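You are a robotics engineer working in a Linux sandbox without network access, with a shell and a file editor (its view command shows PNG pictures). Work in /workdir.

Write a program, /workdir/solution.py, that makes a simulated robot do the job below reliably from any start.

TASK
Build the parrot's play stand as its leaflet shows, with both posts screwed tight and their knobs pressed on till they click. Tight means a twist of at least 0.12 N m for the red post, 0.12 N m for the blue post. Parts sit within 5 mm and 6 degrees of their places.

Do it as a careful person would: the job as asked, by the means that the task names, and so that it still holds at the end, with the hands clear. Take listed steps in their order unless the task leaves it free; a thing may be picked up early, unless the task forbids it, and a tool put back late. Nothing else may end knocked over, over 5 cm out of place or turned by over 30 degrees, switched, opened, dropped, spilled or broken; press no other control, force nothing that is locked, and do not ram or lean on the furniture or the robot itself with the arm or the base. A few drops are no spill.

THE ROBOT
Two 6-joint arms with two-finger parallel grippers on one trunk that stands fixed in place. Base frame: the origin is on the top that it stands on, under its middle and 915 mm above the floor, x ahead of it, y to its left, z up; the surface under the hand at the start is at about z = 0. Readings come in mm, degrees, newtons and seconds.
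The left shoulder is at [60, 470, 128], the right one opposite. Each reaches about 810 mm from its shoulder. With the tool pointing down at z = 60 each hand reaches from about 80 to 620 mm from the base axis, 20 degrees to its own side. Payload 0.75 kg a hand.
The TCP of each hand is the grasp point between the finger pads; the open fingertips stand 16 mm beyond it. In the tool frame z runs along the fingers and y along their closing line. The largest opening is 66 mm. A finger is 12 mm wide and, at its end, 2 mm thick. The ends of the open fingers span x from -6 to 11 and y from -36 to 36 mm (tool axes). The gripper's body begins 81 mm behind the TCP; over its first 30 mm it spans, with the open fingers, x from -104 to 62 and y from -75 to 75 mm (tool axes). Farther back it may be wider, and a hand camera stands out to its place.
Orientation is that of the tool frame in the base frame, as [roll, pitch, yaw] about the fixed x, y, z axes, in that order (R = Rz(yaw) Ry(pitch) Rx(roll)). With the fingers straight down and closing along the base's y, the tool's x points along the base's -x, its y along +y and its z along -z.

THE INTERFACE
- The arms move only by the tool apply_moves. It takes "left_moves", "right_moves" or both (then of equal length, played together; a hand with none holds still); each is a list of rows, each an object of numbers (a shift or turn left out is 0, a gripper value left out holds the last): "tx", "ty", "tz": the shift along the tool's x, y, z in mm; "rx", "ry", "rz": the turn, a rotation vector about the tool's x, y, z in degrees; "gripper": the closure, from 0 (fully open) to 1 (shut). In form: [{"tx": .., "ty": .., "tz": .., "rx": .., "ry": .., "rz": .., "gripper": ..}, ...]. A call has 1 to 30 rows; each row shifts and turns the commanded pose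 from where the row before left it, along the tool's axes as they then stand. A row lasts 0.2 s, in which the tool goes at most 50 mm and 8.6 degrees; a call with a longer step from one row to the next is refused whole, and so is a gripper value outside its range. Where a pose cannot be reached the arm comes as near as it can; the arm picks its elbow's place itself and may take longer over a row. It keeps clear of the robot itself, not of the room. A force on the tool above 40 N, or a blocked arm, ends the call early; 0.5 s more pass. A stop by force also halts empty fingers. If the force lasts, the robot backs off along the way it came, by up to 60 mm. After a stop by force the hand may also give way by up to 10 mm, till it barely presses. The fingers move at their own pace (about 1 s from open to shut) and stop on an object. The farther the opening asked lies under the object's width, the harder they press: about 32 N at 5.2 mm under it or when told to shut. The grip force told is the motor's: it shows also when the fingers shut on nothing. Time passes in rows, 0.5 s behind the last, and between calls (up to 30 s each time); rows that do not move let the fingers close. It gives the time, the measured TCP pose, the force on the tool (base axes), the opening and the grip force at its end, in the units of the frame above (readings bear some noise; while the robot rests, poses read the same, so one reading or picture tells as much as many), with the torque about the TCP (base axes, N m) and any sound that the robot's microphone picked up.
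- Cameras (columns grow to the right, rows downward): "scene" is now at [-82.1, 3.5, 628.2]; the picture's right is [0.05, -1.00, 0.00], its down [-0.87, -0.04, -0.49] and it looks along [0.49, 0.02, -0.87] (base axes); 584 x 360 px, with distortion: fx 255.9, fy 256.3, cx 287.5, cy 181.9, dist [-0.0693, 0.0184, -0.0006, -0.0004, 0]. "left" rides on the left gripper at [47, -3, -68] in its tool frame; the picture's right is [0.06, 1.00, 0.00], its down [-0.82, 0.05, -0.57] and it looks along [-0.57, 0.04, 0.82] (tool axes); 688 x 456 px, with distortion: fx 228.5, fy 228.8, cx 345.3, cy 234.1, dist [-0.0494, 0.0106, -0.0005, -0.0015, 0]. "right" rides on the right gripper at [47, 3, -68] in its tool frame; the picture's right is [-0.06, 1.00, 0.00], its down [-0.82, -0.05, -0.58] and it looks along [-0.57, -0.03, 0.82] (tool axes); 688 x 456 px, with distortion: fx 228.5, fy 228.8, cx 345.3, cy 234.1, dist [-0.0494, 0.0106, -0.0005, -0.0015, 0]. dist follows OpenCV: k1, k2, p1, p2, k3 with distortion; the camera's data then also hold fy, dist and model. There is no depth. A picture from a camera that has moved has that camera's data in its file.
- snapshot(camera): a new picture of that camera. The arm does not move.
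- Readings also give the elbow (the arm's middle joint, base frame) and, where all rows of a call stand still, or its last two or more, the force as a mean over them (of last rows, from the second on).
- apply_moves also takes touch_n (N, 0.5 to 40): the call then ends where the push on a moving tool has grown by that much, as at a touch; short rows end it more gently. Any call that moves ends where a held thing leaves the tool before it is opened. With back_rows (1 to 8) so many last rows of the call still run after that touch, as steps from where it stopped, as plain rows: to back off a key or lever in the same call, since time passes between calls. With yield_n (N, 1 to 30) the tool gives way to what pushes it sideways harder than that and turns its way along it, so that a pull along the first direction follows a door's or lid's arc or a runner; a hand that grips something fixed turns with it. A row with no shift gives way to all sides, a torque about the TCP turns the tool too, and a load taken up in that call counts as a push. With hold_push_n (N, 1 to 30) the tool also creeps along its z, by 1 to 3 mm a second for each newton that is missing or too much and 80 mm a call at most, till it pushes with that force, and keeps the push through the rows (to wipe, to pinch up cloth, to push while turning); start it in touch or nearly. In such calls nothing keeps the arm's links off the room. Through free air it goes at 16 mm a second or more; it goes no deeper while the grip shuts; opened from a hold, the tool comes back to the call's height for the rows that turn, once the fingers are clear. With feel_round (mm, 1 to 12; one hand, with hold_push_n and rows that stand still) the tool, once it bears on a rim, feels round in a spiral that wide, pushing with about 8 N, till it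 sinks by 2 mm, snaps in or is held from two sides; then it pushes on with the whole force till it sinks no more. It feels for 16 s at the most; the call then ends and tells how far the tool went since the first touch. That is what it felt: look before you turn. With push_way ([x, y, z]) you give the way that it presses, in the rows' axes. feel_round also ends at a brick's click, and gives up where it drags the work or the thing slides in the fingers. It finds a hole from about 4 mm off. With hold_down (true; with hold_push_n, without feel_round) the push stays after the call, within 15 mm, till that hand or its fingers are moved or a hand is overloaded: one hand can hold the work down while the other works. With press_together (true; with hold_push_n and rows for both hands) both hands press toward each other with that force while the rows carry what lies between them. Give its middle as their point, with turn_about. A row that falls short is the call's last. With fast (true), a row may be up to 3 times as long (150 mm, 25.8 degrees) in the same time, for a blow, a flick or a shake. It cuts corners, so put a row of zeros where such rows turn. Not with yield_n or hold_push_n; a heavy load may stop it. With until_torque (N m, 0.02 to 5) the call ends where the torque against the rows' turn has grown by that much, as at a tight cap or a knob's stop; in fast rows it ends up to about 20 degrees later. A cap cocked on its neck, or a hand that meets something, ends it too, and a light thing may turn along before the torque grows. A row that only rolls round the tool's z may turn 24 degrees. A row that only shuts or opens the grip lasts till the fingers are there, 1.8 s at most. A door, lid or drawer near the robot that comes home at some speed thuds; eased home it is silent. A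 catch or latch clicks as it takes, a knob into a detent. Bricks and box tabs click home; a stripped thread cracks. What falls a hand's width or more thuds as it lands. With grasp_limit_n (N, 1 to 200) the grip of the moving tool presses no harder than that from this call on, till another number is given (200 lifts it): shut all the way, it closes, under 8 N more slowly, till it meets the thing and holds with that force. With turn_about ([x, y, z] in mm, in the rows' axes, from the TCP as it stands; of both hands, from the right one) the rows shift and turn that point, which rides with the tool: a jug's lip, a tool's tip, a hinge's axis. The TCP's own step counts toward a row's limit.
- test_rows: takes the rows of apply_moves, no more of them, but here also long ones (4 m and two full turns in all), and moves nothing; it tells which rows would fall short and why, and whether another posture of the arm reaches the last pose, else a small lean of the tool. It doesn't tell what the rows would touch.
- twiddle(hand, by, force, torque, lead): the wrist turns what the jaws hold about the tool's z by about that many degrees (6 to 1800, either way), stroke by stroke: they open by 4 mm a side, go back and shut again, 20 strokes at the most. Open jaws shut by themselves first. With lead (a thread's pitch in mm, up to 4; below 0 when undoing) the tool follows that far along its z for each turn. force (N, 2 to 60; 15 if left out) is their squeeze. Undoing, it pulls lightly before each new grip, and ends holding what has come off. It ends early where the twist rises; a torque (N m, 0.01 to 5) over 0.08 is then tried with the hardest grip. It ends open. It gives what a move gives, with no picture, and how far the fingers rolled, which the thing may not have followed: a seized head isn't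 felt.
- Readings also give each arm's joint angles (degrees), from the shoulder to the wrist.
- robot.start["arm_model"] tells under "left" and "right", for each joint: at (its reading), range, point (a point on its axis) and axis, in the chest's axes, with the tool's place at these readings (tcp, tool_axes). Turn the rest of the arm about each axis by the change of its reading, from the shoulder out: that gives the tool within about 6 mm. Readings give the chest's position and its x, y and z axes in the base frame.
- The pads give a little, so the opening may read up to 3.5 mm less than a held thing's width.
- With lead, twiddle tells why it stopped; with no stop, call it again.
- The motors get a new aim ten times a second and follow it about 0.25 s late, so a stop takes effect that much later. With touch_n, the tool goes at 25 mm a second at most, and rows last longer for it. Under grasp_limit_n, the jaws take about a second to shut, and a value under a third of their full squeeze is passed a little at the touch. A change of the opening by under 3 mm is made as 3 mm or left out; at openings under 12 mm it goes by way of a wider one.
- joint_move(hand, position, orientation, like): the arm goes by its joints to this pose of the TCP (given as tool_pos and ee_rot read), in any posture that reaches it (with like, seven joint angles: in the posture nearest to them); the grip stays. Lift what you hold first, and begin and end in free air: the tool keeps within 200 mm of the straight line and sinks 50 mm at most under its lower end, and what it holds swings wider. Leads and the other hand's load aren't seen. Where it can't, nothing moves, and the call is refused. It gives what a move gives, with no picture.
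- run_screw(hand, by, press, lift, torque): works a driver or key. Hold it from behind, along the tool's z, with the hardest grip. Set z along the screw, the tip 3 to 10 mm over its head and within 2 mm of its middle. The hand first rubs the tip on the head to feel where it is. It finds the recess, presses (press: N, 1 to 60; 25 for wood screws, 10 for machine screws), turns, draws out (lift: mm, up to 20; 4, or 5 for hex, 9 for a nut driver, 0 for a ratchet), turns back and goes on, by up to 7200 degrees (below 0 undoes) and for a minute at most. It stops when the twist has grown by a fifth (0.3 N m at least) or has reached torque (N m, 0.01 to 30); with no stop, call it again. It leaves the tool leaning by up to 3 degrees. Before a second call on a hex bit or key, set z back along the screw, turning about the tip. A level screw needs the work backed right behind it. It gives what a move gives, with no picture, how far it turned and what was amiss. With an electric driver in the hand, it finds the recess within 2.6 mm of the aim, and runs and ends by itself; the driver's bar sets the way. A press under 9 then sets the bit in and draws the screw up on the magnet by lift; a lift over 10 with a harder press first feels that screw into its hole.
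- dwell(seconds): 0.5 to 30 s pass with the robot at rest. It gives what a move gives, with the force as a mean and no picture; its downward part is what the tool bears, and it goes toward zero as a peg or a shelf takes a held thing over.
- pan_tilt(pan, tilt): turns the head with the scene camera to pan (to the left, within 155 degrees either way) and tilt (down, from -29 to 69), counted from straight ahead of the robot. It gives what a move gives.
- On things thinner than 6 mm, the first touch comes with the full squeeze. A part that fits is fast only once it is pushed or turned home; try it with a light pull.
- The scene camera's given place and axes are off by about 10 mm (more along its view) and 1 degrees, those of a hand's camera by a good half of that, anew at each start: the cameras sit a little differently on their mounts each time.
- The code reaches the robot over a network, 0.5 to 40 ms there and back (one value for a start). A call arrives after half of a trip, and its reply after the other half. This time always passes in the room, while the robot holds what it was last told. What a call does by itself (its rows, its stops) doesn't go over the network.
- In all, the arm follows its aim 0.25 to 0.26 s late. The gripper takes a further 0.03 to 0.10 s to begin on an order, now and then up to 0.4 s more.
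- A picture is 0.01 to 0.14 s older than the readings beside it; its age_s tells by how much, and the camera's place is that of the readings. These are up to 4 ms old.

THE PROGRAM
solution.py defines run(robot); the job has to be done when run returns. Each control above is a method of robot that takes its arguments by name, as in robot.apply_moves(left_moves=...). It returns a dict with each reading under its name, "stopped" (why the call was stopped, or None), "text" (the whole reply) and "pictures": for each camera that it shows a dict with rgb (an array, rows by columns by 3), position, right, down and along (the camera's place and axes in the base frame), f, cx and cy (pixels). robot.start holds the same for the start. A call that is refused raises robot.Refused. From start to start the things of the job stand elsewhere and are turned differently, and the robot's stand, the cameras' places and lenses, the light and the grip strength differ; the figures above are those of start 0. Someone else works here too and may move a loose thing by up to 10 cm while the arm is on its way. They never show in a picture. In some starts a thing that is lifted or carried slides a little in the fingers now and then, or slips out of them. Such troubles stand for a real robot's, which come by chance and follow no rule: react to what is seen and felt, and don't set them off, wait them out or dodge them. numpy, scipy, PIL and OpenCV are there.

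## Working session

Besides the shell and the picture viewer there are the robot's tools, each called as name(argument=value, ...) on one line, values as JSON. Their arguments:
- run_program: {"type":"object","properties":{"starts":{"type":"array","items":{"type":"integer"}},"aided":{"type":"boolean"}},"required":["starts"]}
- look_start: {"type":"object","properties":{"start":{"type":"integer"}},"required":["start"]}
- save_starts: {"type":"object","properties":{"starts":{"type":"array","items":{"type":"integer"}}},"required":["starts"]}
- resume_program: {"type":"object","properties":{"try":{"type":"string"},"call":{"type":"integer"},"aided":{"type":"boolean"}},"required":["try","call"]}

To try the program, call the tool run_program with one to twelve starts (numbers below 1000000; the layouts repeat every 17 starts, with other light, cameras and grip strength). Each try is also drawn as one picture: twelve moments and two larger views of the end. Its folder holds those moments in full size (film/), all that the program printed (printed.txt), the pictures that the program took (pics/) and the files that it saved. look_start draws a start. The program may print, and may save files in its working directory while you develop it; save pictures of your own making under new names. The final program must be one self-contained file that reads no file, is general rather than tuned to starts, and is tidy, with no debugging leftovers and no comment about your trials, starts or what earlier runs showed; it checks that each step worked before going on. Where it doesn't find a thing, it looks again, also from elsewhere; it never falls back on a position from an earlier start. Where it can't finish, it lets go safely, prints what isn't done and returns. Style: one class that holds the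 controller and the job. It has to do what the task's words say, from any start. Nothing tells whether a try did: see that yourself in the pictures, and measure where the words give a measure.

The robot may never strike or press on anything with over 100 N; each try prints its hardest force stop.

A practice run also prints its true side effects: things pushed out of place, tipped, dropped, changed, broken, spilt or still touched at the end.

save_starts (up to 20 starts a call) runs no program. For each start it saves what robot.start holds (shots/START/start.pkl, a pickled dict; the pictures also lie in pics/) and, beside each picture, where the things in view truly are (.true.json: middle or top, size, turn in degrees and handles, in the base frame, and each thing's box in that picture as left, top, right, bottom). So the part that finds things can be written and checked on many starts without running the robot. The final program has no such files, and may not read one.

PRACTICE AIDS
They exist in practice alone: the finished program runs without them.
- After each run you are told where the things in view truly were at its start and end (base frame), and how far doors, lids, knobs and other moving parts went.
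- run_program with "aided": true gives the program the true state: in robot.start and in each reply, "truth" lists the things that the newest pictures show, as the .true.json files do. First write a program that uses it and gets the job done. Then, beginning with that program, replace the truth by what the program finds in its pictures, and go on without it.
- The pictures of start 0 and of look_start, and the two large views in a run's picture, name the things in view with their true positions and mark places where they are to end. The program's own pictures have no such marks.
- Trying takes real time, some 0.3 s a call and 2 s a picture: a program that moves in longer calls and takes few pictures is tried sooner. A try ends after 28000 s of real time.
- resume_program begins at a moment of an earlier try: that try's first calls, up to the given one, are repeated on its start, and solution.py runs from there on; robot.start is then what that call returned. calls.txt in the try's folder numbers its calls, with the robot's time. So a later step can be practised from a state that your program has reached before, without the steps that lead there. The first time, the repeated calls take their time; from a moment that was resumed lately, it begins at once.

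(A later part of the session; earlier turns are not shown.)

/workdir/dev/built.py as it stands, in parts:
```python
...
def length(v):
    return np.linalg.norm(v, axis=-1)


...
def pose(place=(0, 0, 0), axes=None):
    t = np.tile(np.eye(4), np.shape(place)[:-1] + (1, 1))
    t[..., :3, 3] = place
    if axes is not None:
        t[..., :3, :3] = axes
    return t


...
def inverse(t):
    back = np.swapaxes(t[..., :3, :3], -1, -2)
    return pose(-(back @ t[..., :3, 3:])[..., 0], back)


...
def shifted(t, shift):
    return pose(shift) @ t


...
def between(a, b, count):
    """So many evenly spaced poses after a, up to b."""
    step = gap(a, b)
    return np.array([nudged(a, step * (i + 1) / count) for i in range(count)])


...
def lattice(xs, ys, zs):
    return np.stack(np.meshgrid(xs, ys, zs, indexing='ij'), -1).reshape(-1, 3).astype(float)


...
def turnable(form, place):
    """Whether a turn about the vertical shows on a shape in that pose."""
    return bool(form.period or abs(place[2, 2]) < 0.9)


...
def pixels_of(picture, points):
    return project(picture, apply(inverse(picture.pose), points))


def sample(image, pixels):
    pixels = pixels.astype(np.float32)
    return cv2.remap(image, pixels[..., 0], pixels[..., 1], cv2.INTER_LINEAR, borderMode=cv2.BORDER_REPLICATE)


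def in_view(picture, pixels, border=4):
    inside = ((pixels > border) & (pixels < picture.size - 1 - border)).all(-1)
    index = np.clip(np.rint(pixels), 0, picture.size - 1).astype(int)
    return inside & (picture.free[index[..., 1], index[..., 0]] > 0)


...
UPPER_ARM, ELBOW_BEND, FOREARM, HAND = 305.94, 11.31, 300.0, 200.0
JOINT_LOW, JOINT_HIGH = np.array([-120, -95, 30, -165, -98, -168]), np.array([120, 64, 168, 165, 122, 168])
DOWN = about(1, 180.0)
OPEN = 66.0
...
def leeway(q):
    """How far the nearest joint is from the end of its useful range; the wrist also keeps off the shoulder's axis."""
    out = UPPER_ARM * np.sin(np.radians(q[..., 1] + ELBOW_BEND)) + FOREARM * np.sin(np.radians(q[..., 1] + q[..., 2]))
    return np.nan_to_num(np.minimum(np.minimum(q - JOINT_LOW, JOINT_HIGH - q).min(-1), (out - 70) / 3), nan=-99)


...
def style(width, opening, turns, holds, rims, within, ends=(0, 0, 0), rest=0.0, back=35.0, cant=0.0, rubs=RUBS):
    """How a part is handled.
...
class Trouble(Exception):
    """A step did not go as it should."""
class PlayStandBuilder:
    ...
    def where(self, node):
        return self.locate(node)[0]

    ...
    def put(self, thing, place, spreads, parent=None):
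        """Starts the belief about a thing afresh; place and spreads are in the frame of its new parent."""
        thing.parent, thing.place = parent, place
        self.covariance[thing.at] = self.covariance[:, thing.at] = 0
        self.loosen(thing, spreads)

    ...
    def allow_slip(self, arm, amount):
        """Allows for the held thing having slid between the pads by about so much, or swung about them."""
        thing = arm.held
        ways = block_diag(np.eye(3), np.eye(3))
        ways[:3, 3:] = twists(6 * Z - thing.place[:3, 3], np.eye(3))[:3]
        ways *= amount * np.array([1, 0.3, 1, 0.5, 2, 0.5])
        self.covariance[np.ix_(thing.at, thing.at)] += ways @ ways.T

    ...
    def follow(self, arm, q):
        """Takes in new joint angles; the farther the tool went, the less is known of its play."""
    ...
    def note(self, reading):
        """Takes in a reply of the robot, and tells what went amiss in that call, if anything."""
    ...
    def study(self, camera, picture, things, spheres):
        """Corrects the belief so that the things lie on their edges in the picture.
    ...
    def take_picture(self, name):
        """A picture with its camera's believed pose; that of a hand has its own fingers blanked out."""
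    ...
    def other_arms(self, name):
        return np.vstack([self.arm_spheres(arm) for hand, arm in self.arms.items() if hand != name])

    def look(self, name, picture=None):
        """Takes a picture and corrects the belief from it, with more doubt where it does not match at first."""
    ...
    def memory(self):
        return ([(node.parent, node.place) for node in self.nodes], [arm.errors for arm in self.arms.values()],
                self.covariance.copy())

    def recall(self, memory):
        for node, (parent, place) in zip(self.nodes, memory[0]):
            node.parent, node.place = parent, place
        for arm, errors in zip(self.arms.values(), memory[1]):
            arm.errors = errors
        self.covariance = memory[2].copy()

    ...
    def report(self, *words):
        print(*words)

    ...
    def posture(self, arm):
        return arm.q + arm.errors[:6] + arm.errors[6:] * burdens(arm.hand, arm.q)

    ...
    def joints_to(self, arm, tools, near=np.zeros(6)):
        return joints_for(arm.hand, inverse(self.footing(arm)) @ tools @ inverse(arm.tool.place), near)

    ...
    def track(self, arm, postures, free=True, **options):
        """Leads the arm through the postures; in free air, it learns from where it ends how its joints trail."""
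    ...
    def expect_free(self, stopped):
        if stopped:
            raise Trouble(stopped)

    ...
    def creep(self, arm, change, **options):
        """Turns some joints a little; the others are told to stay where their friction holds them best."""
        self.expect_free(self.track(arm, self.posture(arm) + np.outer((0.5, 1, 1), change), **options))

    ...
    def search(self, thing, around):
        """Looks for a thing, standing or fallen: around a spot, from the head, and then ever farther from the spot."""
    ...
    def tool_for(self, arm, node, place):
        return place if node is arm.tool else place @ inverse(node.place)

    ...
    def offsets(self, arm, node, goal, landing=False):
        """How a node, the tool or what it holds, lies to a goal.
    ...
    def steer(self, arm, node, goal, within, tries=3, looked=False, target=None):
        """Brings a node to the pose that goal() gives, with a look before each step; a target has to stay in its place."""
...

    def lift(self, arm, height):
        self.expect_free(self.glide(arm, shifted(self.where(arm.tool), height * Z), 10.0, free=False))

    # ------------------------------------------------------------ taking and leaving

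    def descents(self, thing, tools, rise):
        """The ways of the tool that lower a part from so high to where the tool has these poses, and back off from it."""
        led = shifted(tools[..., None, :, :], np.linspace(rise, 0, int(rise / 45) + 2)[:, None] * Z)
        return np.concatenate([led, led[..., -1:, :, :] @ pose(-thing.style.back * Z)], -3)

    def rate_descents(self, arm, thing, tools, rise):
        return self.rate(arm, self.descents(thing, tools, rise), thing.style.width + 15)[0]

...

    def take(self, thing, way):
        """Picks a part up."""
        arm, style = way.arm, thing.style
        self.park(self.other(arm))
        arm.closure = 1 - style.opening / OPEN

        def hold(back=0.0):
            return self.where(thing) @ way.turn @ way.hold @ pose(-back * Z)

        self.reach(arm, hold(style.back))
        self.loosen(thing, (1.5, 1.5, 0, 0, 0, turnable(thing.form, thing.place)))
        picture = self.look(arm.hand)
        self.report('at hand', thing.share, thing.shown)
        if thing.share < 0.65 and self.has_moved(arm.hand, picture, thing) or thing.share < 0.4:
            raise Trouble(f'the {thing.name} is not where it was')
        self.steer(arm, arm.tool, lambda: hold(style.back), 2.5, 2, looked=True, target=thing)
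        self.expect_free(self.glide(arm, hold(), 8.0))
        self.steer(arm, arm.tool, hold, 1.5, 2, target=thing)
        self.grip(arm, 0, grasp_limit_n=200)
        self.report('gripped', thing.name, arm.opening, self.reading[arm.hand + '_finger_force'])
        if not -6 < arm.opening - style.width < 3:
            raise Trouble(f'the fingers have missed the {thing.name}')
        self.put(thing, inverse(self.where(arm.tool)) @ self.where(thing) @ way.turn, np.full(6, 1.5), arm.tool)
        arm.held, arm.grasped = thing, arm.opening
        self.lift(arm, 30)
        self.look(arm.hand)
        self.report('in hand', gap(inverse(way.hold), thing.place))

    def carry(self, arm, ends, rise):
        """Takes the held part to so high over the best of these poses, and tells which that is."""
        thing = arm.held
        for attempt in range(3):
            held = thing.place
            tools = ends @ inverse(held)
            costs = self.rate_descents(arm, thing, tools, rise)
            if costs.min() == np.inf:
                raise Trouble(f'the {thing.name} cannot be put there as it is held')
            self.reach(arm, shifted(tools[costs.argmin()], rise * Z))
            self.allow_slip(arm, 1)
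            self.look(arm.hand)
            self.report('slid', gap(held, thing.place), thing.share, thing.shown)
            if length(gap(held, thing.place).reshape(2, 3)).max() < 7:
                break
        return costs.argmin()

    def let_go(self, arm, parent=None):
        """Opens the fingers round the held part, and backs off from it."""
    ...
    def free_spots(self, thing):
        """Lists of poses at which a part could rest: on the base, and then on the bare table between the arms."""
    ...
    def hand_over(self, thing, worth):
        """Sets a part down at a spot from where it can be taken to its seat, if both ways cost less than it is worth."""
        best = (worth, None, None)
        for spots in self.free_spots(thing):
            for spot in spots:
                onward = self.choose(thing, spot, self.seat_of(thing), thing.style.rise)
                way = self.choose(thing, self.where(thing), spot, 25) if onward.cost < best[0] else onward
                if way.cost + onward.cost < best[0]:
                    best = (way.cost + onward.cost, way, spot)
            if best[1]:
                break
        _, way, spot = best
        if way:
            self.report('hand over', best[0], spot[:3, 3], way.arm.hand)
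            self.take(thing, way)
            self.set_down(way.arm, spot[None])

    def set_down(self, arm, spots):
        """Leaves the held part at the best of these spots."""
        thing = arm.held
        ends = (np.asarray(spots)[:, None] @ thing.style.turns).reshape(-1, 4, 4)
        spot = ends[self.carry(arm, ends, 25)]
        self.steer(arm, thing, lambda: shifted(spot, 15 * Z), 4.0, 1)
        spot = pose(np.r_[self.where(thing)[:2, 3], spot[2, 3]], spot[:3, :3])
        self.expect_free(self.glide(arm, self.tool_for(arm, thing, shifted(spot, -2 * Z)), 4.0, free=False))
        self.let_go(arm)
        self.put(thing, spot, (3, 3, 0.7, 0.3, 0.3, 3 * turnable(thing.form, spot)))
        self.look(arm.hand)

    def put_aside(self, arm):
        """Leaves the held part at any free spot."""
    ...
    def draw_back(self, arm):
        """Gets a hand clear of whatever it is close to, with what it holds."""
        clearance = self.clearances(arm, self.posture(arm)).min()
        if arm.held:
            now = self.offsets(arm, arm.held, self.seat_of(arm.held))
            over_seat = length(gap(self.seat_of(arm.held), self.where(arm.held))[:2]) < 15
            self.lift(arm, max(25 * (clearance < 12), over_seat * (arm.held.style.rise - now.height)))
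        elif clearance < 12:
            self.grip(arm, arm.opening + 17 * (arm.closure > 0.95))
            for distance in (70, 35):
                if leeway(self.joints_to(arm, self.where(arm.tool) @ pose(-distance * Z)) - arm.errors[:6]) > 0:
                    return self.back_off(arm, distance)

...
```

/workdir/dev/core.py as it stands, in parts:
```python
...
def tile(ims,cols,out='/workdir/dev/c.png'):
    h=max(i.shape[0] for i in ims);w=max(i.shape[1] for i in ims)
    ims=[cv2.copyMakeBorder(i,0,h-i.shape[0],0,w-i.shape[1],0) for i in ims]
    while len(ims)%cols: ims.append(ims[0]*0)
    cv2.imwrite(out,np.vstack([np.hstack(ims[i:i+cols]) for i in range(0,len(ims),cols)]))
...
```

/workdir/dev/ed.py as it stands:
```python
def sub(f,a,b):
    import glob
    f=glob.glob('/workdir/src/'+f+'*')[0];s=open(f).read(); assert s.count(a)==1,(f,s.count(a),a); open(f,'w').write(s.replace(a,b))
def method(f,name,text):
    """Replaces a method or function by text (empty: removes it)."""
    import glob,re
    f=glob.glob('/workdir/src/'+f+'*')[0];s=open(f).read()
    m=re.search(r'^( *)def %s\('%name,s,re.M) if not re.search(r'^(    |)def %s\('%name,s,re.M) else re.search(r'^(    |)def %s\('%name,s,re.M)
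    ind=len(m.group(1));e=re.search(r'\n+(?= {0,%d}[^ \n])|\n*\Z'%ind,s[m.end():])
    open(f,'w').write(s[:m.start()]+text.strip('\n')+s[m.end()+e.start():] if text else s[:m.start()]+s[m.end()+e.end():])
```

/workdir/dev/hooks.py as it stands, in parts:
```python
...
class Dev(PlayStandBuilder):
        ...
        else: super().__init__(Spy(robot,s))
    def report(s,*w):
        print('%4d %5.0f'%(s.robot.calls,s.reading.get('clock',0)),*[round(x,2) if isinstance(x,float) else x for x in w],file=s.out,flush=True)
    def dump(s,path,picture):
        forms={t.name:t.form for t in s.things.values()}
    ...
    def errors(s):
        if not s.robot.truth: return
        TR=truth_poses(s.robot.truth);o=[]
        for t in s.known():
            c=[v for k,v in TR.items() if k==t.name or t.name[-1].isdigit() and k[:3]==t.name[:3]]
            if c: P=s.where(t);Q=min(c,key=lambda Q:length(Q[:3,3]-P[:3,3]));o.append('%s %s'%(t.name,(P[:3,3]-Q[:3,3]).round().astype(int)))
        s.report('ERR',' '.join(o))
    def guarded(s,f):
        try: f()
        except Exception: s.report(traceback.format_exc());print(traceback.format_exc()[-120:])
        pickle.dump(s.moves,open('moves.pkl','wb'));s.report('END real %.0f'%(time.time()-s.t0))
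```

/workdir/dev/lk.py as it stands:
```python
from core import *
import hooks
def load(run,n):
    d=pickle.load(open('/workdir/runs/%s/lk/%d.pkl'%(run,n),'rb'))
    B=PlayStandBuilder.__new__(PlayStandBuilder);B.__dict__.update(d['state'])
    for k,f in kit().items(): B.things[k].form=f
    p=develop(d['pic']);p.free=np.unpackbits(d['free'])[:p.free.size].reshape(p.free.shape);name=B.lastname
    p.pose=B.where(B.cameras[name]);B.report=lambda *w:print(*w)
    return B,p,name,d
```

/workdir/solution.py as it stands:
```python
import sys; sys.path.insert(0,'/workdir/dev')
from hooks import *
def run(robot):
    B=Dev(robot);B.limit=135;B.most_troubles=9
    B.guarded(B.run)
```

View /workdir/dev/c.png

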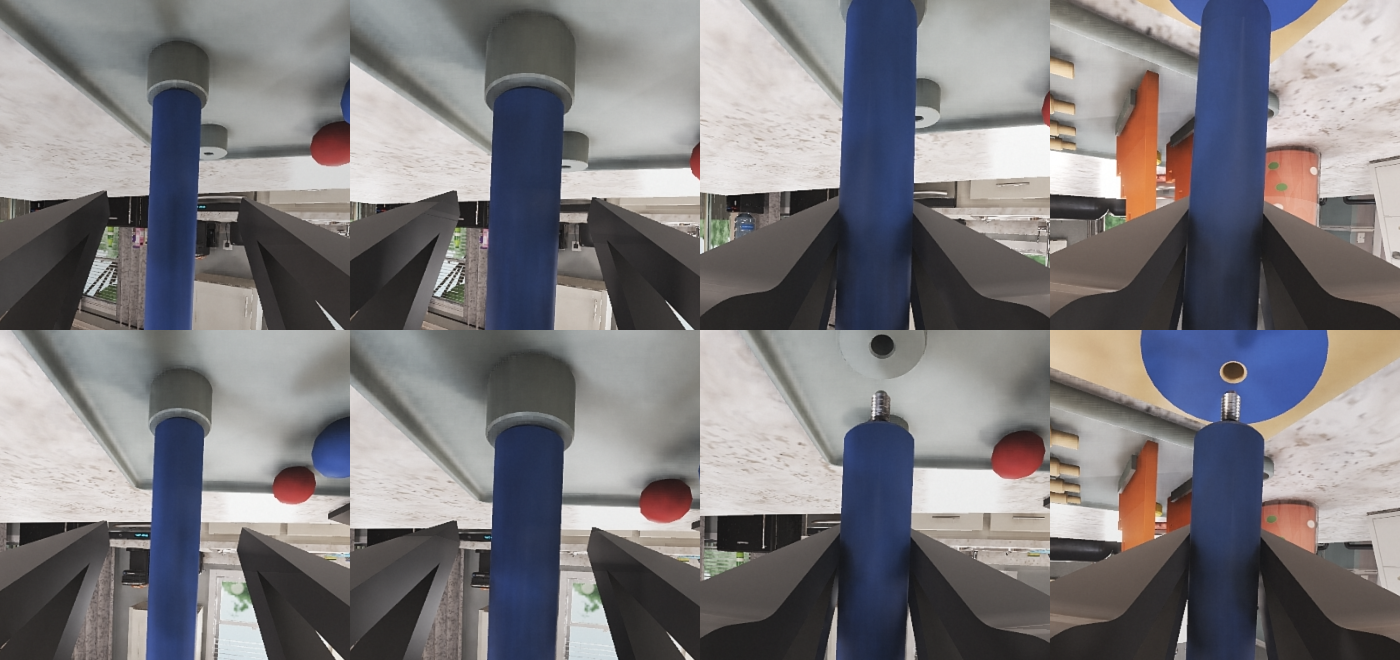

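```bash
cd /workdir/dev; cat > /tmp/e5.py <<'E'
import sys;sys.path.insert(0,'/workdir/dev')
from ed import *
sub('e',"np.array([-120, -95, 30,","np.array([-120, -95, 25,")
method('g','glide','''
    def reaches(self, arm, tools):
        """Whether the arm can take these poses from its present posture."""
        q = self.joints_to(arm, tools, self.posture(arm))
        return leeway(q - arm.errors[:6]).min() > min(leeway(arm.q), -2.5) - 0.5

    def glide(self, arm, tool, pace=15.0, **options):
        """Moves the tool along a straight line, by pace a row."""
        here = self.where(arm.tool)
        step = gap(here, tool)
        tools = between(here, tool, int(max(length(step[:3]), 4 * length(step[3:])) / pace) + 1)
        if not self.reaches(arm, tools):
            raise Trouble(f'the {arm.hand} arm cannot reach')
        q = self.joints_to(arm, tools, self.posture(arm))
        self.expect_free(self.track(arm, np.vstack([q, q[-1]]), **options))
''')
import re,glob
for f in glob.glob('/workdir/src/*.py'):
    s=open(f).read();s=re.sub(r"self\.expect_free\((self\.glide\(.*\))\)\n",r"\1\n",s);open(f,'w').write(s)
method('i','lift','''
    def lift(self, arm, height):
        """Raises the tool straight up, or by the shoulder alone where the arm is too far stretched for that."""
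        tool = shifted(self.where(arm.tool), height * Z)
        if self.reaches(arm, tool):
            self.glide(arm, tool, 10.0, free=False)
        else:
            self.creep(arm, height / self.offsets(arm, arm.tool, tool).rates[6, 1] * SHOULDER_JOINT, free=False)
''')
sub('j',"if leeway(self.joints_to(arm, self.where(arm.tool) @ pose(-distance * Z)) - arm.errors[:6]) > 0:","if self.reaches(arm, self.where(arm.tool) @ pose(-distance * Z)):")
sub('i','''    def take(self, thing, way):
''','''    def check_hold(self, arm):
        """Looks at the held part, which may have slid down between the fingers by more than a look would follow."""
        thing, picture, best = arm.held, self.take_picture(arm.hand), None
        self.allow_slip(arm, 1)
        self.look(arm.hand, picture)
        before, down = self.memory(), -self.where(arm.tool)[2, :3] * [1, 0, 1]
        for slide in (0, 7, 14, 22, 30):
            if slide:
                thing.place = shifted(thing.place, slide * down)
                self.covariance[np.ix_(thing.at[:3], thing.at[:3])] += 16 * np.outer(down, down)
                self.allow_slip(arm, 1.5)
                self.study(arm.camera, picture, [thing], self.other_arms(arm.hand))
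            merit = (2 * thing.share - 1) * thing.shown - (4 + 0.08 * thing.shown) * (slide > 0)
            self.report('  slide', slide, merit, thing.share, thing.shown, thing.place[:3, 3])
            if not slide or merit > best.merit and thing.share > 0.5:
                best = Record(merit=merit, belief=self.memory(), match=(thing.share, thing.shown))
            self.recall(before)
        self.recall(best.belief)
        thing.share, thing.shown = best.match

    def take(self, thing, way):
''')
sub('i','''        self.put(thing, inverse(self.where(arm.tool)) @ self.where(thing) @ way.turn, np.full(6, 1.5), arm.tool)
        arm.held, arm.grasped = thing, arm.opening
        self.lift(arm, 30)
        self.look(arm.hand)
        self.report('in hand', gap(inverse(way.hold), thing.place))
''','''        start = self.where(thing) @ way.turn
        self.put(thing, inverse(self.where(arm.tool)) @ start, np.full(6, 1.2), arm.tool)
        arm.held, arm.grasped = thing, arm.opening
        self.lift(arm, 30)
        self.check_hold(arm)
        self.report('in hand', gap(inverse(way.hold), thing.place))
        risen = self.offsets(arm, thing, start).lowest
        if risen < 18:
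            self.lift(arm, min(-risen, 0))
            self.let_go(arm)
            self.put(thing, start, (3, 3, 0.7, 0.5, 0.5, 3 * turnable(thing.form, start)))
            raise Trouble(f'the {thing.name} has slid in the fingers')
''')
sub('i','''            self.allow_slip(arm, 1)
            self.look(arm.hand)
            self.report('slid',''','''            self.check_hold(arm)
            self.report('slid',''')
E
python3 /tmp/e5.py; grep -n "glide(" ../src/*.py | cut -c1-170; cat > /tmp/t9.py <<'E'
import sys;sys.path.insert(0,'/workdir/dev')
from lk import *
import glob,re
# false alarms of check_hold on stored pictures, and detection when the belief is put too high
out={}
for run in('043_start21','043_start23','043_start6','043_start20','043_start27','043_start28'):
    L=open('/workdir/runs/%s/out.txt'%run).read().split('\n')
    for l in L:
        if 'in hand' in l or ' slid ' in l:
            n=int(l.split()[0]);res=[]
            for off in(0,12,30):
                B,p,name,d=load(run,n);arm=B.arms[name];t=arm.held
                B.report=lambda *w:None;B.take_picture=lambda n:p
                if not off: P0=t.place
                t.place=shifted(t.place,off*B.where(arm.tool)[2,:3]*[1,0,1])
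                B.check_hold(arm)
                if not off: P1=t.place
                res.append(length(gap(P0 if not off else P1,t.place)[:3]))
            out.setdefault(t.kind,[]).append(res)
for k,v in out.items():
    v=np.array(v);print(k,len(v),'max',v.max(0),'bad',(v>4).sum(0))
E
time python3 /tmp/t9.py
```

```text
../src/g_motion.py:191:    def glide(self, arm, tool, pace=15.0, **options):
../src/i_handling.py:52:            self.glide(arm, self.tool_for(arm, node, shifted(goal, height * Z)), 6.0)
../src/i_handling.py:76:        self.glide(arm, self.where(arm.tool) @ pose(-distance * Z))
../src/i_handling.py:82:            self.glide(arm, tool, 10.0, free=False)
../src/i_handling.py:146:        self.glide(arm, hold(), 8.0)
../src/i_handling.py:233:        self.glide(arm, self.tool_for(arm, thing, shifted(spot, -2 * Z)), 4.0, free=False)
../src/i_handling.py:344:            self.glide(arm, self.tool_for(arm, thing, seat(height)), 5.0, free=False)
../src/j_job.py:52:        self.glide(arm, self.where(post) @ on, 8.0)
../src/j_job.py:63:        self.glide(arm, self.where(post) @ near)
../src/j_job.py:96:        self.glide(arm, over(6), 5.0)
../src/j_job.py:98:        self.glide(arm, over(-3), 3.0, free=False)
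../src/j_job.py:104:        self.glide(arm, over(25), 5.0, free=False)
post 24 max [18.46  1.49 30.15] bad [2 0 3]
ring 24 max [ 6.48  1.83 20.93] bad [2 0 8]
perch 13 max [ 5.25  2.5  17.2 ] bad [1 0 2]
knob 34 max [4.39 1.52 0.82] bad [1 0 0]
side 26 max [17.27  4.53 28.56] bad [5 1 7]
rung 48 max [ 2.58 13.98 16.94] bad [0 6 9]
cup 35 max [ 3.56  5.71 42.19] bad [ 0  6 12]
real	5m48.734s
user	10m29.143s
sys	0m1.906s
```

```bash
cd /workdir/dev; cat > /tmp/t9.py <<'E'
import sys;sys.path.insert(0,'/workdir/dev')
from lk import *
import glob,re
for run in('043_start21','043_start23','043_start6','043_start20','043_start27','043_start28','043_start25'):
    L=open('/workdir/runs/%s/out.txt'%run).read().split('\n')
    for l in L:
        if 'in hand' in l or ' slid ' in l:
            n=int(l.split()[0]);res=[]
            for off in(0,30):
                B,p,name,d=load(run,n);arm=B.arms[name];t=arm.held
                if t.kind not in('post','side'): break
                log=[];B.report=lambda *w:log.append('%.0f(%.2f/%d)'%w[2:5]);B.take_picture=lambda n:p
                if not off: P0=t.place
                t.place=shifted(t.place,off*B.where(arm.tool)[2,:3]*[1,0,1])
                B.check_hold(arm)
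                if not off: P1=t.place
                e=gap(P0 if not off else P1,t.place)
                if length(e[:3])>4: print(run[4:],n,t.name,off,e.round(),*log)
E
time python3 /tmp/t9.py
```

```text
start21 514 side 1 0 [ 7. -0. -2.  1.  5.  0.] 45(0.74/92) 36(0.76/92) 47(0.81/93) -5(0.54/92) -0(0.56/89)
start21 514 side 1 30 [-7.  0.  6.  0.  3.  0.] -3(0.49/110) -5(0.53/88) -10(0.51/97) 1(0.57/92) 5(0.59/91)
start21 516 side 1 30 [-17.   0. -20.  -0.   8.   0.] 14(0.56/111) -1(0.55/110) 8(0.60/99) -4(0.54/91) 0(0.56/93)
start6 108 blue post 0 [16. -1.  9.  0.  1. -0.] 17(0.61/75) 36(0.77/87) 40(0.79/87) 41(0.80/86) 34(0.77/83)
start6 108 blue post 30 [-8.  0. -6.  0.  0.  0.] 9(0.58/55) -0(0.57/65) 6(0.61/70) 13(0.65/75) 15(0.66/79)
start6 111 blue post 0 [14. -0.  9. -0. -1. -0.] 41(0.77/75) 56(0.89/85) 55(0.88/86) 50(0.88/80) 55(0.90/81)
start6 111 blue post 30 [-7.  0. -5.  0.  0.  0.] 27(0.73/58) 21(0.73/64) 29(0.78/69) 30(0.78/72) 36(0.79/80)
start20 28 red post 30 [-28.   0. -10.  -0.  -1.   0.] 28(0.71/68) 16(0.68/72) 10(0.63/75) 12(0.64/84) 13(0.64/85)
start20 421 side 1 30 [ -1.  -0. -12.   1.   4.   1.] -7(0.46/88) -3(0.55/94) 3(0.58/96) -4(0.54/108) -5(0.54/110)
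start20 482 side 2 0 [ 5. -1.  6.  1.  4. -0.] 59(0.82/92) 51(0.84/92) -16(0.48/90) -12(0.50/90) -32(0.39/92)
start27 435 side 1 30 [ 23.   1. -17.  -1.   8.   0.] 69(0.83/104) 48(0.78/108) 19(0.69/75) 45(0.83/83) 31(0.76/79)
start27 506 side 2 30 [ 7.  0.  5. -0.  4. -0.] 39(0.77/73) 68(0.83/121) 62(0.91/89) 80(0.88/123) 40(0.79/86)
start27 510 side 2 0 [ 5. -0.  1.  0.  2.  0.] 67(0.87/91) 55(0.87/90) -26(0.41/86) -19(0.46/89) -42(0.31/82)
start28 428 side 1 0 [ 7. -0. 16.  0.  6. -0.] 18(0.63/68) 15(0.67/70) 37(0.84/68) -86(0.04/81) -90(0.02/83)
start28 428 side 1 30 [-6.  0. -5. -0. -3.  0.] -0(0.00/0) -44(0.00/37) -67(0.00/58) -62(0.04/57) 9(0.64/68)
start28 430 side 1 0 [ 4. -0.  6.  0.  2.  0.] 23(0.66/71) 17(0.69/73) 43(0.87/70) -87(0.01/79) -95(0.07/96)
start28 430 side 1 30 [-6.  0. -5. -0. -3.  0.] -15(0.00/15) -34(0.32/65) -75(0.03/69) 14(0.66/71) 16(0.68/71)
start25 447 side 1 30 [ 20.   2. -17.  -2.  10.   0.] 24(0.72/54) 11(0.66/64) 1(0.58/73) 7(0.61/75) -21(0.47/127)
start25 506 side 2 30 [ 27.   3. -21.  -2.   9.   1.] 35(0.86/49) 16(0.72/54) 12(0.67/61) -6(0.52/65) -15(0.47/79)
real	1m19.730s
user	2m11.127s
sys	0m0.678s
```

```bash
cd /workdir/dev; cat > /tmp/e6.py <<'E'
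import sys;sys.path.insert(0,'/workdir/dev')
from ed import *
method('i','check_hold','''
    def check_hold(self, arm):
        """Looks at the held part, which may have slid down between the fingers by more than a look would follow."""
        thing, held, picture = arm.held, arm.held.place, self.take_picture(arm.hand)
        self.allow_slip(arm, 1)
        self.look(arm.hand, picture)
        before, down = self.memory(), -self.where(arm.tool)[2, :3] * [1, 0, 1]
        best = Record(merit=(2 * thing.share - 0.92) * thing.shown + 4, belief=before, match=(thing.share, thing.shown))
        self.report('  slide', 0, best.merit, thing.share, thing.shown)
        for slide in (7, 14, 22, 30):
            self.put(thing, shifted(held, slide * down), np.full(6, 0.5), arm.tool)
            self.covariance[np.ix_(thing.at[:3], thing.at[:3])] += np.outer(4 * down, 4 * down)
            self.allow_slip(arm, 2)
            self.study(arm.camera, picture, [thing], self.other_arms(arm.hand))
            merit = (2 * thing.share - 1) * thing.shown
            self.report('  slide', slide, merit, thing.share, thing.shown)
            if merit > best.merit and thing.share > 0.6:
                best = Record(merit=merit, belief=self.memory(), match=(thing.share, thing.shown))
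            self.recall(before)
        self.recall(best.belief)
        thing.share, thing.shown = best.match
''')
sub('i','''        risen = self.offsets(arm, thing, start).lowest
        if risen < 18:
            self.lift(arm, min(-risen, 0))
            self.let_go(arm)
            self.put(thing, start, (3, 3, 0.7, 0.5, 0.5, 3 * turnable(thing.form, start)))
            raise Trouble(f'the {thing.name} has slid in the fingers')
''','''        risen = self.offsets(arm, thing, start)
        if risen.highest < 6:
            self.let_go(arm)
            self.put(thing, start, (3, 3, 0.7, 0.5, 0.5, 3 * turnable(thing.form, start)))
            raise Trouble(f'the {thing.name} has slid back to where it was')
        if risen.lowest < 22:
            self.lift(arm, 35 - risen.lowest)
''')
s=open('hooks.py').read()
s=s.replace("    def report(s,*w):\n","    def report(s,*w):\n        if w[0]=='  slide': return\n")
open('hooks.py','w').write(s)
E
python3 /tmp/e6.py; time python3 /tmp/t9.py
```

```text
start6 108 blue post 0 [16. -1.  9. -0.  1. -0.] 27(0.61/75) 49(0.78/87) 55(0.82/87) 54(0.81/88) 51(0.81/83)
start6 108 blue post 30 [-9.  0. -6. -0. -0. -0.] 17(0.58/55) 12(0.59/66) 16(0.61/70) 17(0.61/75) 24(0.65/80)
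start6 111 blue post 0 [14. -0.  9.  0. -1. -0.] 51(0.77/75) 67(0.89/85) 66(0.88/86) 67(0.89/85) 66(0.91/80)
start6 111 blue post 30 [-7.  0. -5.  0.  0. -0.] 35(0.73/58) 31(0.75/63) 37(0.78/67) 37(0.75/73) 47(0.80/79)
start20 482 side 2 0 [ 5. -1.  6.  1.  4. -0.] 70(0.82/92) 63(0.84/92) 58(0.80/95) -8(0.46/112) -20(0.40/102)
start27 510 side 2 0 [ 5. -0.  1.  0.  2.  0.] 78(0.87/91) 67(0.87/91) 66(0.87/90) -12(0.44/90) -10(0.45/96)
start28 428 side 1 0 [-1.  0. 12.  0.  2. -0.] 28(0.63/68) 23(0.67/69) 21(0.65/69) 34(0.73/74) 28(0.69/72)
start28 430 side 1 0 [ 4. -0.  6.  0.  2.  0.] 33(0.66/71) 23(0.66/71) 53(0.87/70) 52(0.87/69) -88(0.05/98)
start28 430 side 1 30 [-7. -0. -5.  0. -3.  0.] -10(0.00/15) -51(0.02/53) -65(0.03/69) 24(0.66/71) 25(0.68/71)
real	1m19.740s
user	2m11.091s
sys	0m0.821s
```

```bash
cd /workdir/dev; cat > /tmp/t10.py <<'E'
import sys;sys.path.insert(0,'/workdir/dev')
from lk import *
B,p,name,d=load('043_start18',39);B.look(name,p)
B.park=lambda a:None;B.look=lambda n:p
arm=B.arms['left'];t=arm.held
for spots in B.free_spots(t):
    print(len(spots))
    if len(spots):
        print([(s[:2,3].round().tolist(),s[:2,2].round(1).tolist()) for s in spots[:10]])
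        ends=(np.asarray(spots)[:,None]@t.style.turns).reshape(-1,4,4)
        c=B.rate_descents(arm,t,ends@inverse(t.place),25);print(np.sort(c)[:5])
xs, ys = np.arange(20.0, 520, 4), np.arange(-260.0, 260, 4)
pixels = pixels_of(p, lattice(xs, ys, [0])).reshape(len(xs), len(ys), 2)
light, strength = [cv2.medianBlur(sample(image, pixels), 5) for image in (p.light, p.strength)]
bare = (light > np.percentile(light, 85) - 0.17) & (strength < 0.11) & in_view(p, pixels)
im=np.clip(sample(p.rgb,pixels),0,255).astype(np.uint8)[::-1,::-1,::-1]
tile([cv2.resize(x,None,fx=4,fy=4) for x in(im,np.dstack([bare[::-1,::-1]*255]*3).astype(np.uint8))]+[np.clip(p.rgb,0,255).astype(np.uint8)[:,:,::-1]],3)
E
python3 /tmp/t10.py
```

```text
0
40
[([84.0, -2.0], [0.0, 1.0]), ([100.0, -2.0], [0.0, 1.0]), ([84.0, -6.0], [-0.0, -1.0]), ([100.0, -6.0], [-0.0, -1.0]), ([116.0, -6.0], [-0.0, -1.0]), ([84.0, 10.0], [-0.0, -1.0]), ([100.0, 10.0], [-0.0, -1.0]), ([116.0, 10.0], [-0.0, -1.0]), ([68.0, 14.0], [0.0, 1.0]), ([84.0, 14.0], [0.0, 1.0])]
[inf inf inf inf inf]
```

View /workdir/dev/c.png

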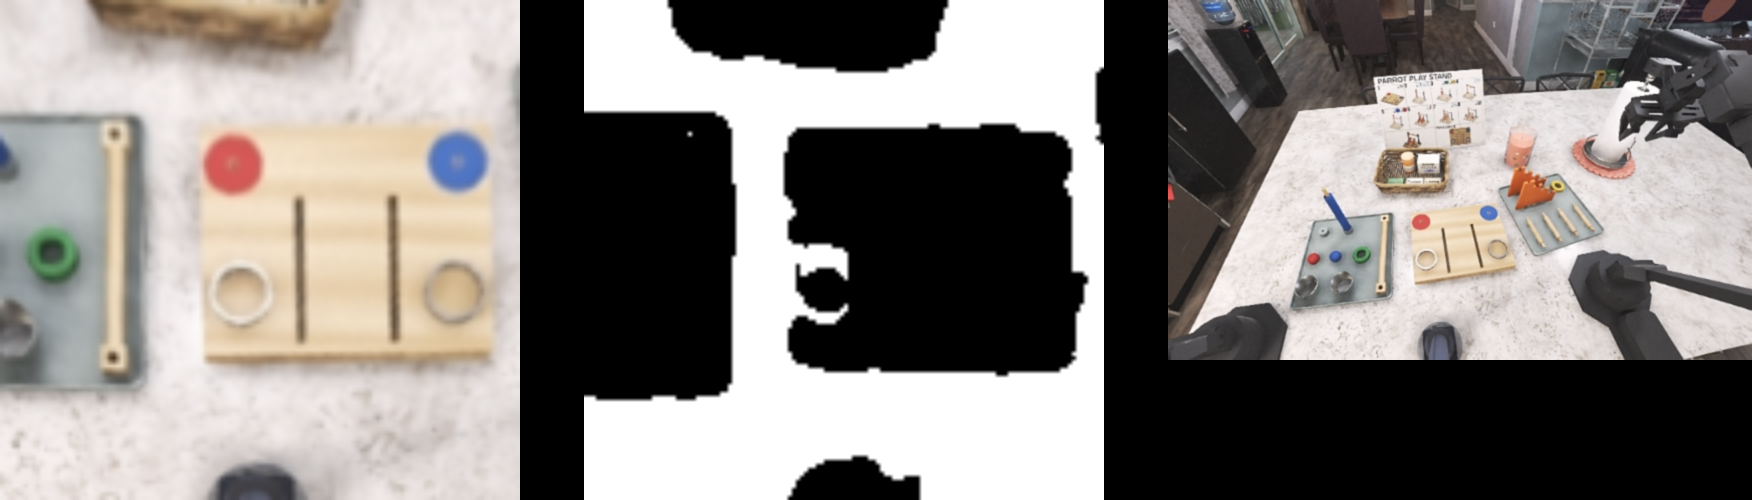

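```bash
cd /workdir; python3 - <<'E'
import glob,re,numpy as np
for f in sorted(glob.glob('runs/04[235]*/out.txt')+glob.glob('runs/036*/out.txt')):
    o=[];name=''
    for l in open(f):
        if 'gripped' in l: name=' '.join(l.split()[3:5])
        m=re.search(r'(in hand|slid) \[(.*)\]',l)
        if m:
            v=np.array(m.group(2).split(),float)
            if np.linalg.norm(v[:3])>5 or np.linalg.norm(v[3:])>5: o.append('%s %s %s%s'%(l.split()[0],name,m.group(1)[0],v.round().astype(int).tolist()))
        if 'slipped' in l: o.append(l.strip()[:60])
    print(f[5:-8],' | '.join(o)[:420])
E
```

```text
036_start0 
036_start12 
036_start2 
036_start4 681 perch 16.2 i[-1, -2, 5, -2, 0, 1] | 695 perch 16.2 i[-3, -2, 12, -2, 1, 0]
042_start17 
042_start29 
042_start3 
042_start5 
042_start6 24    42 TROUBLE the red post has slipped out of the fingers
042_start7 731 cup 2 i[4, 0, 4, 1, 1, 0]
043_start18 
043_start19 
043_start20 482 side 2 s[5, -1, 6, 1, 4, 0]
043_start21 371   460 TROUBLE the perch has slipped out of the fingers | 389 perch 16.1 i[-1, 4, -3, -2, 0, 1]
043_start23 
043_start25 
043_start26 
043_start27 185 yellow ring s[4, 0, -5, 0, 0, 0] | 510 side 2 s[5, 0, 2, 0, 2, 0]
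043_start28 428 side 1 s[3, 0, 10, 0, 4, 0]
043_start6 263 green ring s[4, 0, -3, 0, 0, 0]
045_start41 
```

```bash
cd /workdir/dev; cat > /tmp/e7.py <<'E'
import sys;sys.path.insert(0,'/workdir/dev')
from ed import *
method('i','set_down','''
    def set_down(self, arm, spots):
        """Leaves the held part at the best of these spots.  The fingertips stand out under a post that is laid down."""
        thing = arm.held
        ends, gap_left = (np.asarray(spots)[:, None] @ thing.style.turns).reshape(-1, 4, 4), 7 * (thing.kind == 'post')
        spot = ends[self.carry(arm, shifted(ends, gap_left * Z), 25)]
        self.steer(arm, thing, lambda: shifted(spot, (15 + gap_left) * Z), 4.0, 1)
        spot = pose(np.r_[self.where(thing)[:2, 3], spot[2, 3]], spot[:3, :3])
        self.glide(arm, self.tool_for(arm, thing, shifted(spot, (gap_left - 2) * Z)), 4.0, free=False)
        self.let_go(arm)
        self.put(thing, spot, (3, 3, 0.7, 0.3, 0.3, 3 * turnable(thing.form, spot)))
        self.look(arm.hand)
''')
E
python3 /tmp/e7.py; sed -i 's/B.rate_descents(arm,t,ends@inverse(t.place),25)/B.rate_descents(arm,t,shifted(ends,7*Z)@inverse(t.place),25)/' /tmp/t10.py; python3 /tmp/t10.py | cut -c1-100; cat > drop_solution.py <<'E'
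import sys; sys.path.insert(0,'/workdir/dev')
from hooks import *
class Drop(Dev):
    """Emulates a slip-out at the first lift of each part."""
    def lift(s,arm,height):
        super().lift(arm,height)
        done=s.__dict__.setdefault('dropped',set())
        if arm.held and height==30 and arm.held.name not in done:
            done.add(arm.held.name);s.report('DROP',arm.held.name)
            s.robot.apply_moves(**{arm.hand+'_moves':[{'gripper':max(0,1-(arm.held.style.width+5)/OPEN)}]})
            s.note(s.robot.apply_moves(**{arm.hand+'_moves':[{'gripper':1}]}))
def run(robot):
    B=Drop(robot);B.limit=1700;B.most_troubles=30
    B.guarded(B.run)
E
cp drop_solution.py ../solution.py
```

```text
0
40
[([84.0, -2.0], [0.0, 1.0]), ([100.0, -2.0], [0.0, 1.0]), ([84.0, -6.0], [-0.0, -1.0]), ([100.0, -6.
[1.99 2.95 4.4  4.41 4.42]
```

run_program(starts=[36,38], aided=true)

```text
start 36: the program ran to its end; ended at 239 s after 177 calls; force stops 0; side effects: gym blue post is still touched; picture: runs/046_start36/film.png
truly, at the start (base frame, mm): play stand base middle [267.0, -90.0, 18.0], turned -90.0 degrees; ladder side middle [358.0, -378.0, 72.0], turned 4.0 degrees; ladder side middle [418.0, -373.0, 72.0], turned 4.0 degrees; ladder rung middle [254.0, -332.0, 12.0], turned -86.0 degrees; ladder rung middle [259.0, -391.0, 12.0], turned -86.0 degrees; ladder rung middle [264.0, -451.0, 12.0], turned -86.0 degrees; ladder rung middle [268.0, -511.0, 12.0], turned -86.0 degrees; treat cup middle [168.0, 288.0, 22.0], turned -86.0 degrees; treat cup middle [174.0, 199.0, 22.0], turned -86.0 degrees; yellow chew ring middle [408.0, -494.0, 13.0], turned -86.0 degrees; green chew ring middle [259.0, 169.0, 13.0], turned -86.0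 degrees; perch middle [268.0, 107.0, 14.0], turned 4.0 degrees; red post middle [341.0, 299.0, 111.0], turned -86.0 degrees; red knob middle [253.0, 304.0, 18.0], turned -86.0 degrees; blue post middle [346.0, 224.0, 111.0], turned -86.0 degrees; blue knob middle [256.0, 242.0, 18.0], turned -86.0 degrees
truly, at the end (base frame, mm): play stand base middle [268.0, -88.0, 18.0], turned -90.0 degrees; ladder side middle [358.0, -378.0, 72.0], turned 4.0 degrees; ladder side middle [418.0, -373.0, 72.0], turned 4.0 degrees; ladder rung middle [254.0, -332.0, 12.0], turned -86.0 degrees; ladder rung middle [259.0, -391.0, 12.0], turned -86.0 degrees; ladder rung middle [264.0, -451.0, 12.0], turned -86.0 degrees; ladder rung middle [268.0, -511.0, 12.0], turned -86.0 degrees; treat cup middle [169.0, 288.0, 22.0], turned -86.0 degrees; treat cup middle [175.0, 198.0, 22.0], turned -86.0 degrees; yellow chew ring middle [408.0, -494.0, 13.0], turned -86.0 degrees; green chew ring middle [259.0, 170.0, 13.0], turned -83.0 degrees; perch middle [268.0, 107.0, 14.0], turned 4.0 degrees; red post middle [340.0, 20.0, 115.0], turned -80.0 degrees; red knob middle [253.0, 303.0, 18.0], turned -86.0 degrees; blue post middle [294.0, 508.0, 364.0], turned -33.0 degrees; blue knob middle [257.0, 242.0, 18.0], turned -86.0 degrees
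Trouble with the red post: the red post has slipped out of the fingers
Trouble with the blue post: the blue post cannot be put there as it is held
Trouble with the blue post: the blue post cannot be put there as it is held
Trouble with the blue post: there is no room to put the blue post down
Trouble with the blue post: the blue post cannot be put there as it is held
Trouble with the blue post: there is no room to put the blue post down
Trouble with the blue post: the blue post cannot be put there as it is held
Giving up: the blue post could not be put in its place
there is no room to put the blue post down
Not done: blue post, yellow ring, green ring, perch, red knob, blue knob, side 1, side 2, rung 1, rung 2, rung 3, rung 4, cup 1, cup 2

start 38: the program ran to its end; ended at 157 s after 72 calls; force stops 0; side effects: none; picture: runs/046_start38/film.png
truly, at the start (base frame, mm): play stand base middle [238.0, -112.0, 18.0], turned -3.0 degrees; ladder side middle [349.0, -360.0, 72.0], turned 6.0 degrees; ladder side middle [408.0, -354.0, 72.0], turned 6.0 degrees; ladder rung middle [244.0, -316.0, 12.0], turned -84.0 degrees; ladder rung middle [250.0, -375.0, 12.0], turned -84.0 degrees; ladder rung middle [256.0, -435.0, 12.0], turned -84.0 degrees; ladder rung middle [261.0, -495.0, 12.0], turned -84.0 degrees; treat cup middle [183.0, 290.0, 22.0], turned -89.0 degrees; treat cup middle [185.0, 200.0, 22.0], turned -89.0 degrees; yellow chew ring middle [400.0, -475.0, 13.0], turned -84.0 degrees; green chew ring middle [269.0, 167.0, 13.0], turned -89.0 degrees; perch middle [275.0, 105.0, 14.0], turned 1.0 degrees; red post middle [356.0, 294.0, 111.0], turned -89.0 degrees; red knob middle [268.0, 302.0, 18.0], turned -89.0 degrees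; blue post middle [358.0, 219.0, 111.0], turned -89.0 degrees; blue knob middle [269.0, 240.0, 18.0], turned -89.0 degrees
truly, at the end (base frame, mm): play stand base middle [238.0, -112.0, 18.0], turned -3.0 degrees; ladder side middle [349.0, -360.0, 72.0], turned 6.0 degrees; ladder side middle [408.0, -354.0, 72.0], turned 6.0 degrees; ladder rung middle [244.0, -316.0, 12.0], turned -84.0 degrees; ladder rung middle [250.0, -375.0, 12.0], turned -84.0 degrees; ladder rung middle [256.0, -435.0, 12.0], turned -84.0 degrees; ladder rung middle [261.0, -495.0, 12.0], turned -84.0 degrees; treat cup middle [183.0, 290.0, 22.0], turned -89.0 degrees; treat cup middle [185.0, 200.0, 22.0], turned -89.0 degrees; yellow chew ring middle [400.0, -475.0, 13.0], turned -84.0 degrees; green chew ring middle [269.0, 167.0, 13.0], turned -89.0 degrees; perch middle [275.0, 105.0, 14.0], turned 1.0 degrees; red post middle [451.0, 216.0, 11.0], turned 18.0 degrees; red knob middle [268.0, 302.0, 18.0], turned -89.0 degrees; blue post middle [358.0, 219.0, 111.0], turned -89.0 degrees; blue knob middle [269.0, 240.0, 18.0], turned -89.0 degrees
Trouble with the red post: the red post has slipped out of the fingers
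Trouble with the red post: no hand can take the red post to its place
Trouble with the red post: no hand can take the red post to its place
Trouble with the red post: no hand can take the red post to its place
Trouble with the red post: no hand can take the red post to its place
Trouble with the red post: no hand can take the red post to its place
Giving up: the red post could not be put in its place
Not done: red post, blue post, yellow ring, green ring, perch, red knob, blue knob, side 1, side 2, rung 1, rung 2, rung 3, rung 4, cup 1, cup 2
```

```bash
cd /workdir; grep -E "DROP|TROUBLE|TRUTH|in hand|slid|way|DONE|hand over|TEXT" runs/046_start36/out.txt | cut -c1-130 | head -40; grep -E "DROP|TROUBLE|TRUTH|in hand|slid|way|DONE|hand over|TEXT" runs/046_start38/out.txt | cut -c1-130 | head -12; python3 - <<'E'
import cv2,numpy as np,glob
a=[cv2.imread(f) for f in sorted(glob.glob('/workdir/runs/046_start36/film/*.png'))];b=[cv2.imread(f) for f in sorted(glob.glob('/workdir/runs/046_start38/film/*.png'))]
ims=[cv2.resize(i,(500,310)) for i in (a[2],a[3],a[4],a[9],a[10],a[11],b[3],b[4],b[11])]
cv2.imwrite('/workdir/dev/c.png',np.vstack([np.hstack(ims[i:i+3]) for i in(0,3,6)]))
E
```

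```text
  16    28 way red post 2.48 left [-0.26  0.   55.19]
  24    40 DROP red post
  26    42 TROUBLE the red post has slipped out of the fingers
  37    61 way red post 2.64 left [-0.92  0.   55.07]
  52    78 in hand [ 0.62 -1.16 -1.2   0.4  -1.58 -1.35]
  54    84 slid [ 0.87  0.09 -2.38  0.09  3.09  0.38] 0.7 84.0
 104   136    TRUTH red post [339.  19. 118.] 51.0 0
 128   168    TEXT apply_moves stopped in row 20 (left hand): the torque grew by the amount asked; the commanded pose is now the m
 137   180    TEXT apply_moves stopped in row 3 (left hand): the torque grew by the amount asked; the commanded pose is now the me
 141   185 CHECKPOINT DONE red post real 239
 142   185 way blue post 2.32 left [-0.26  0.   55.19]
 150   201 DROP blue post
 153   203 in hand [13.02  0.09  3.87 -0.28 -9.29 -0.28]
 154   205 TROUBLE the blue post cannot be put there as it is held
 158   213 TROUBLE the blue post cannot be put there as it is held
 163   219 TROUBLE there is no room to put the blue post down
 166   224 TROUBLE the blue post cannot be put there as it is held
 171   230 TROUBLE there is no room to put the blue post down
 174   234 TROUBLE the blue post cannot be put there as it is held
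  16    28 way red post 2.25 left [-0.92  0.   55.07]
  24    43 DROP red post
  26    45 TROUBLE the red post has slipped out of the fingers
  40    69 TROUBLE no hand can take the red post to its place
  48    92 TROUBLE no hand can take the red post to its place
  56   114 TROUBLE no hand can take the red post to its place
  64   136 TROUBLE no hand can take the red post to its place
  72   157 TROUBLE no hand can take the red post to its place
```

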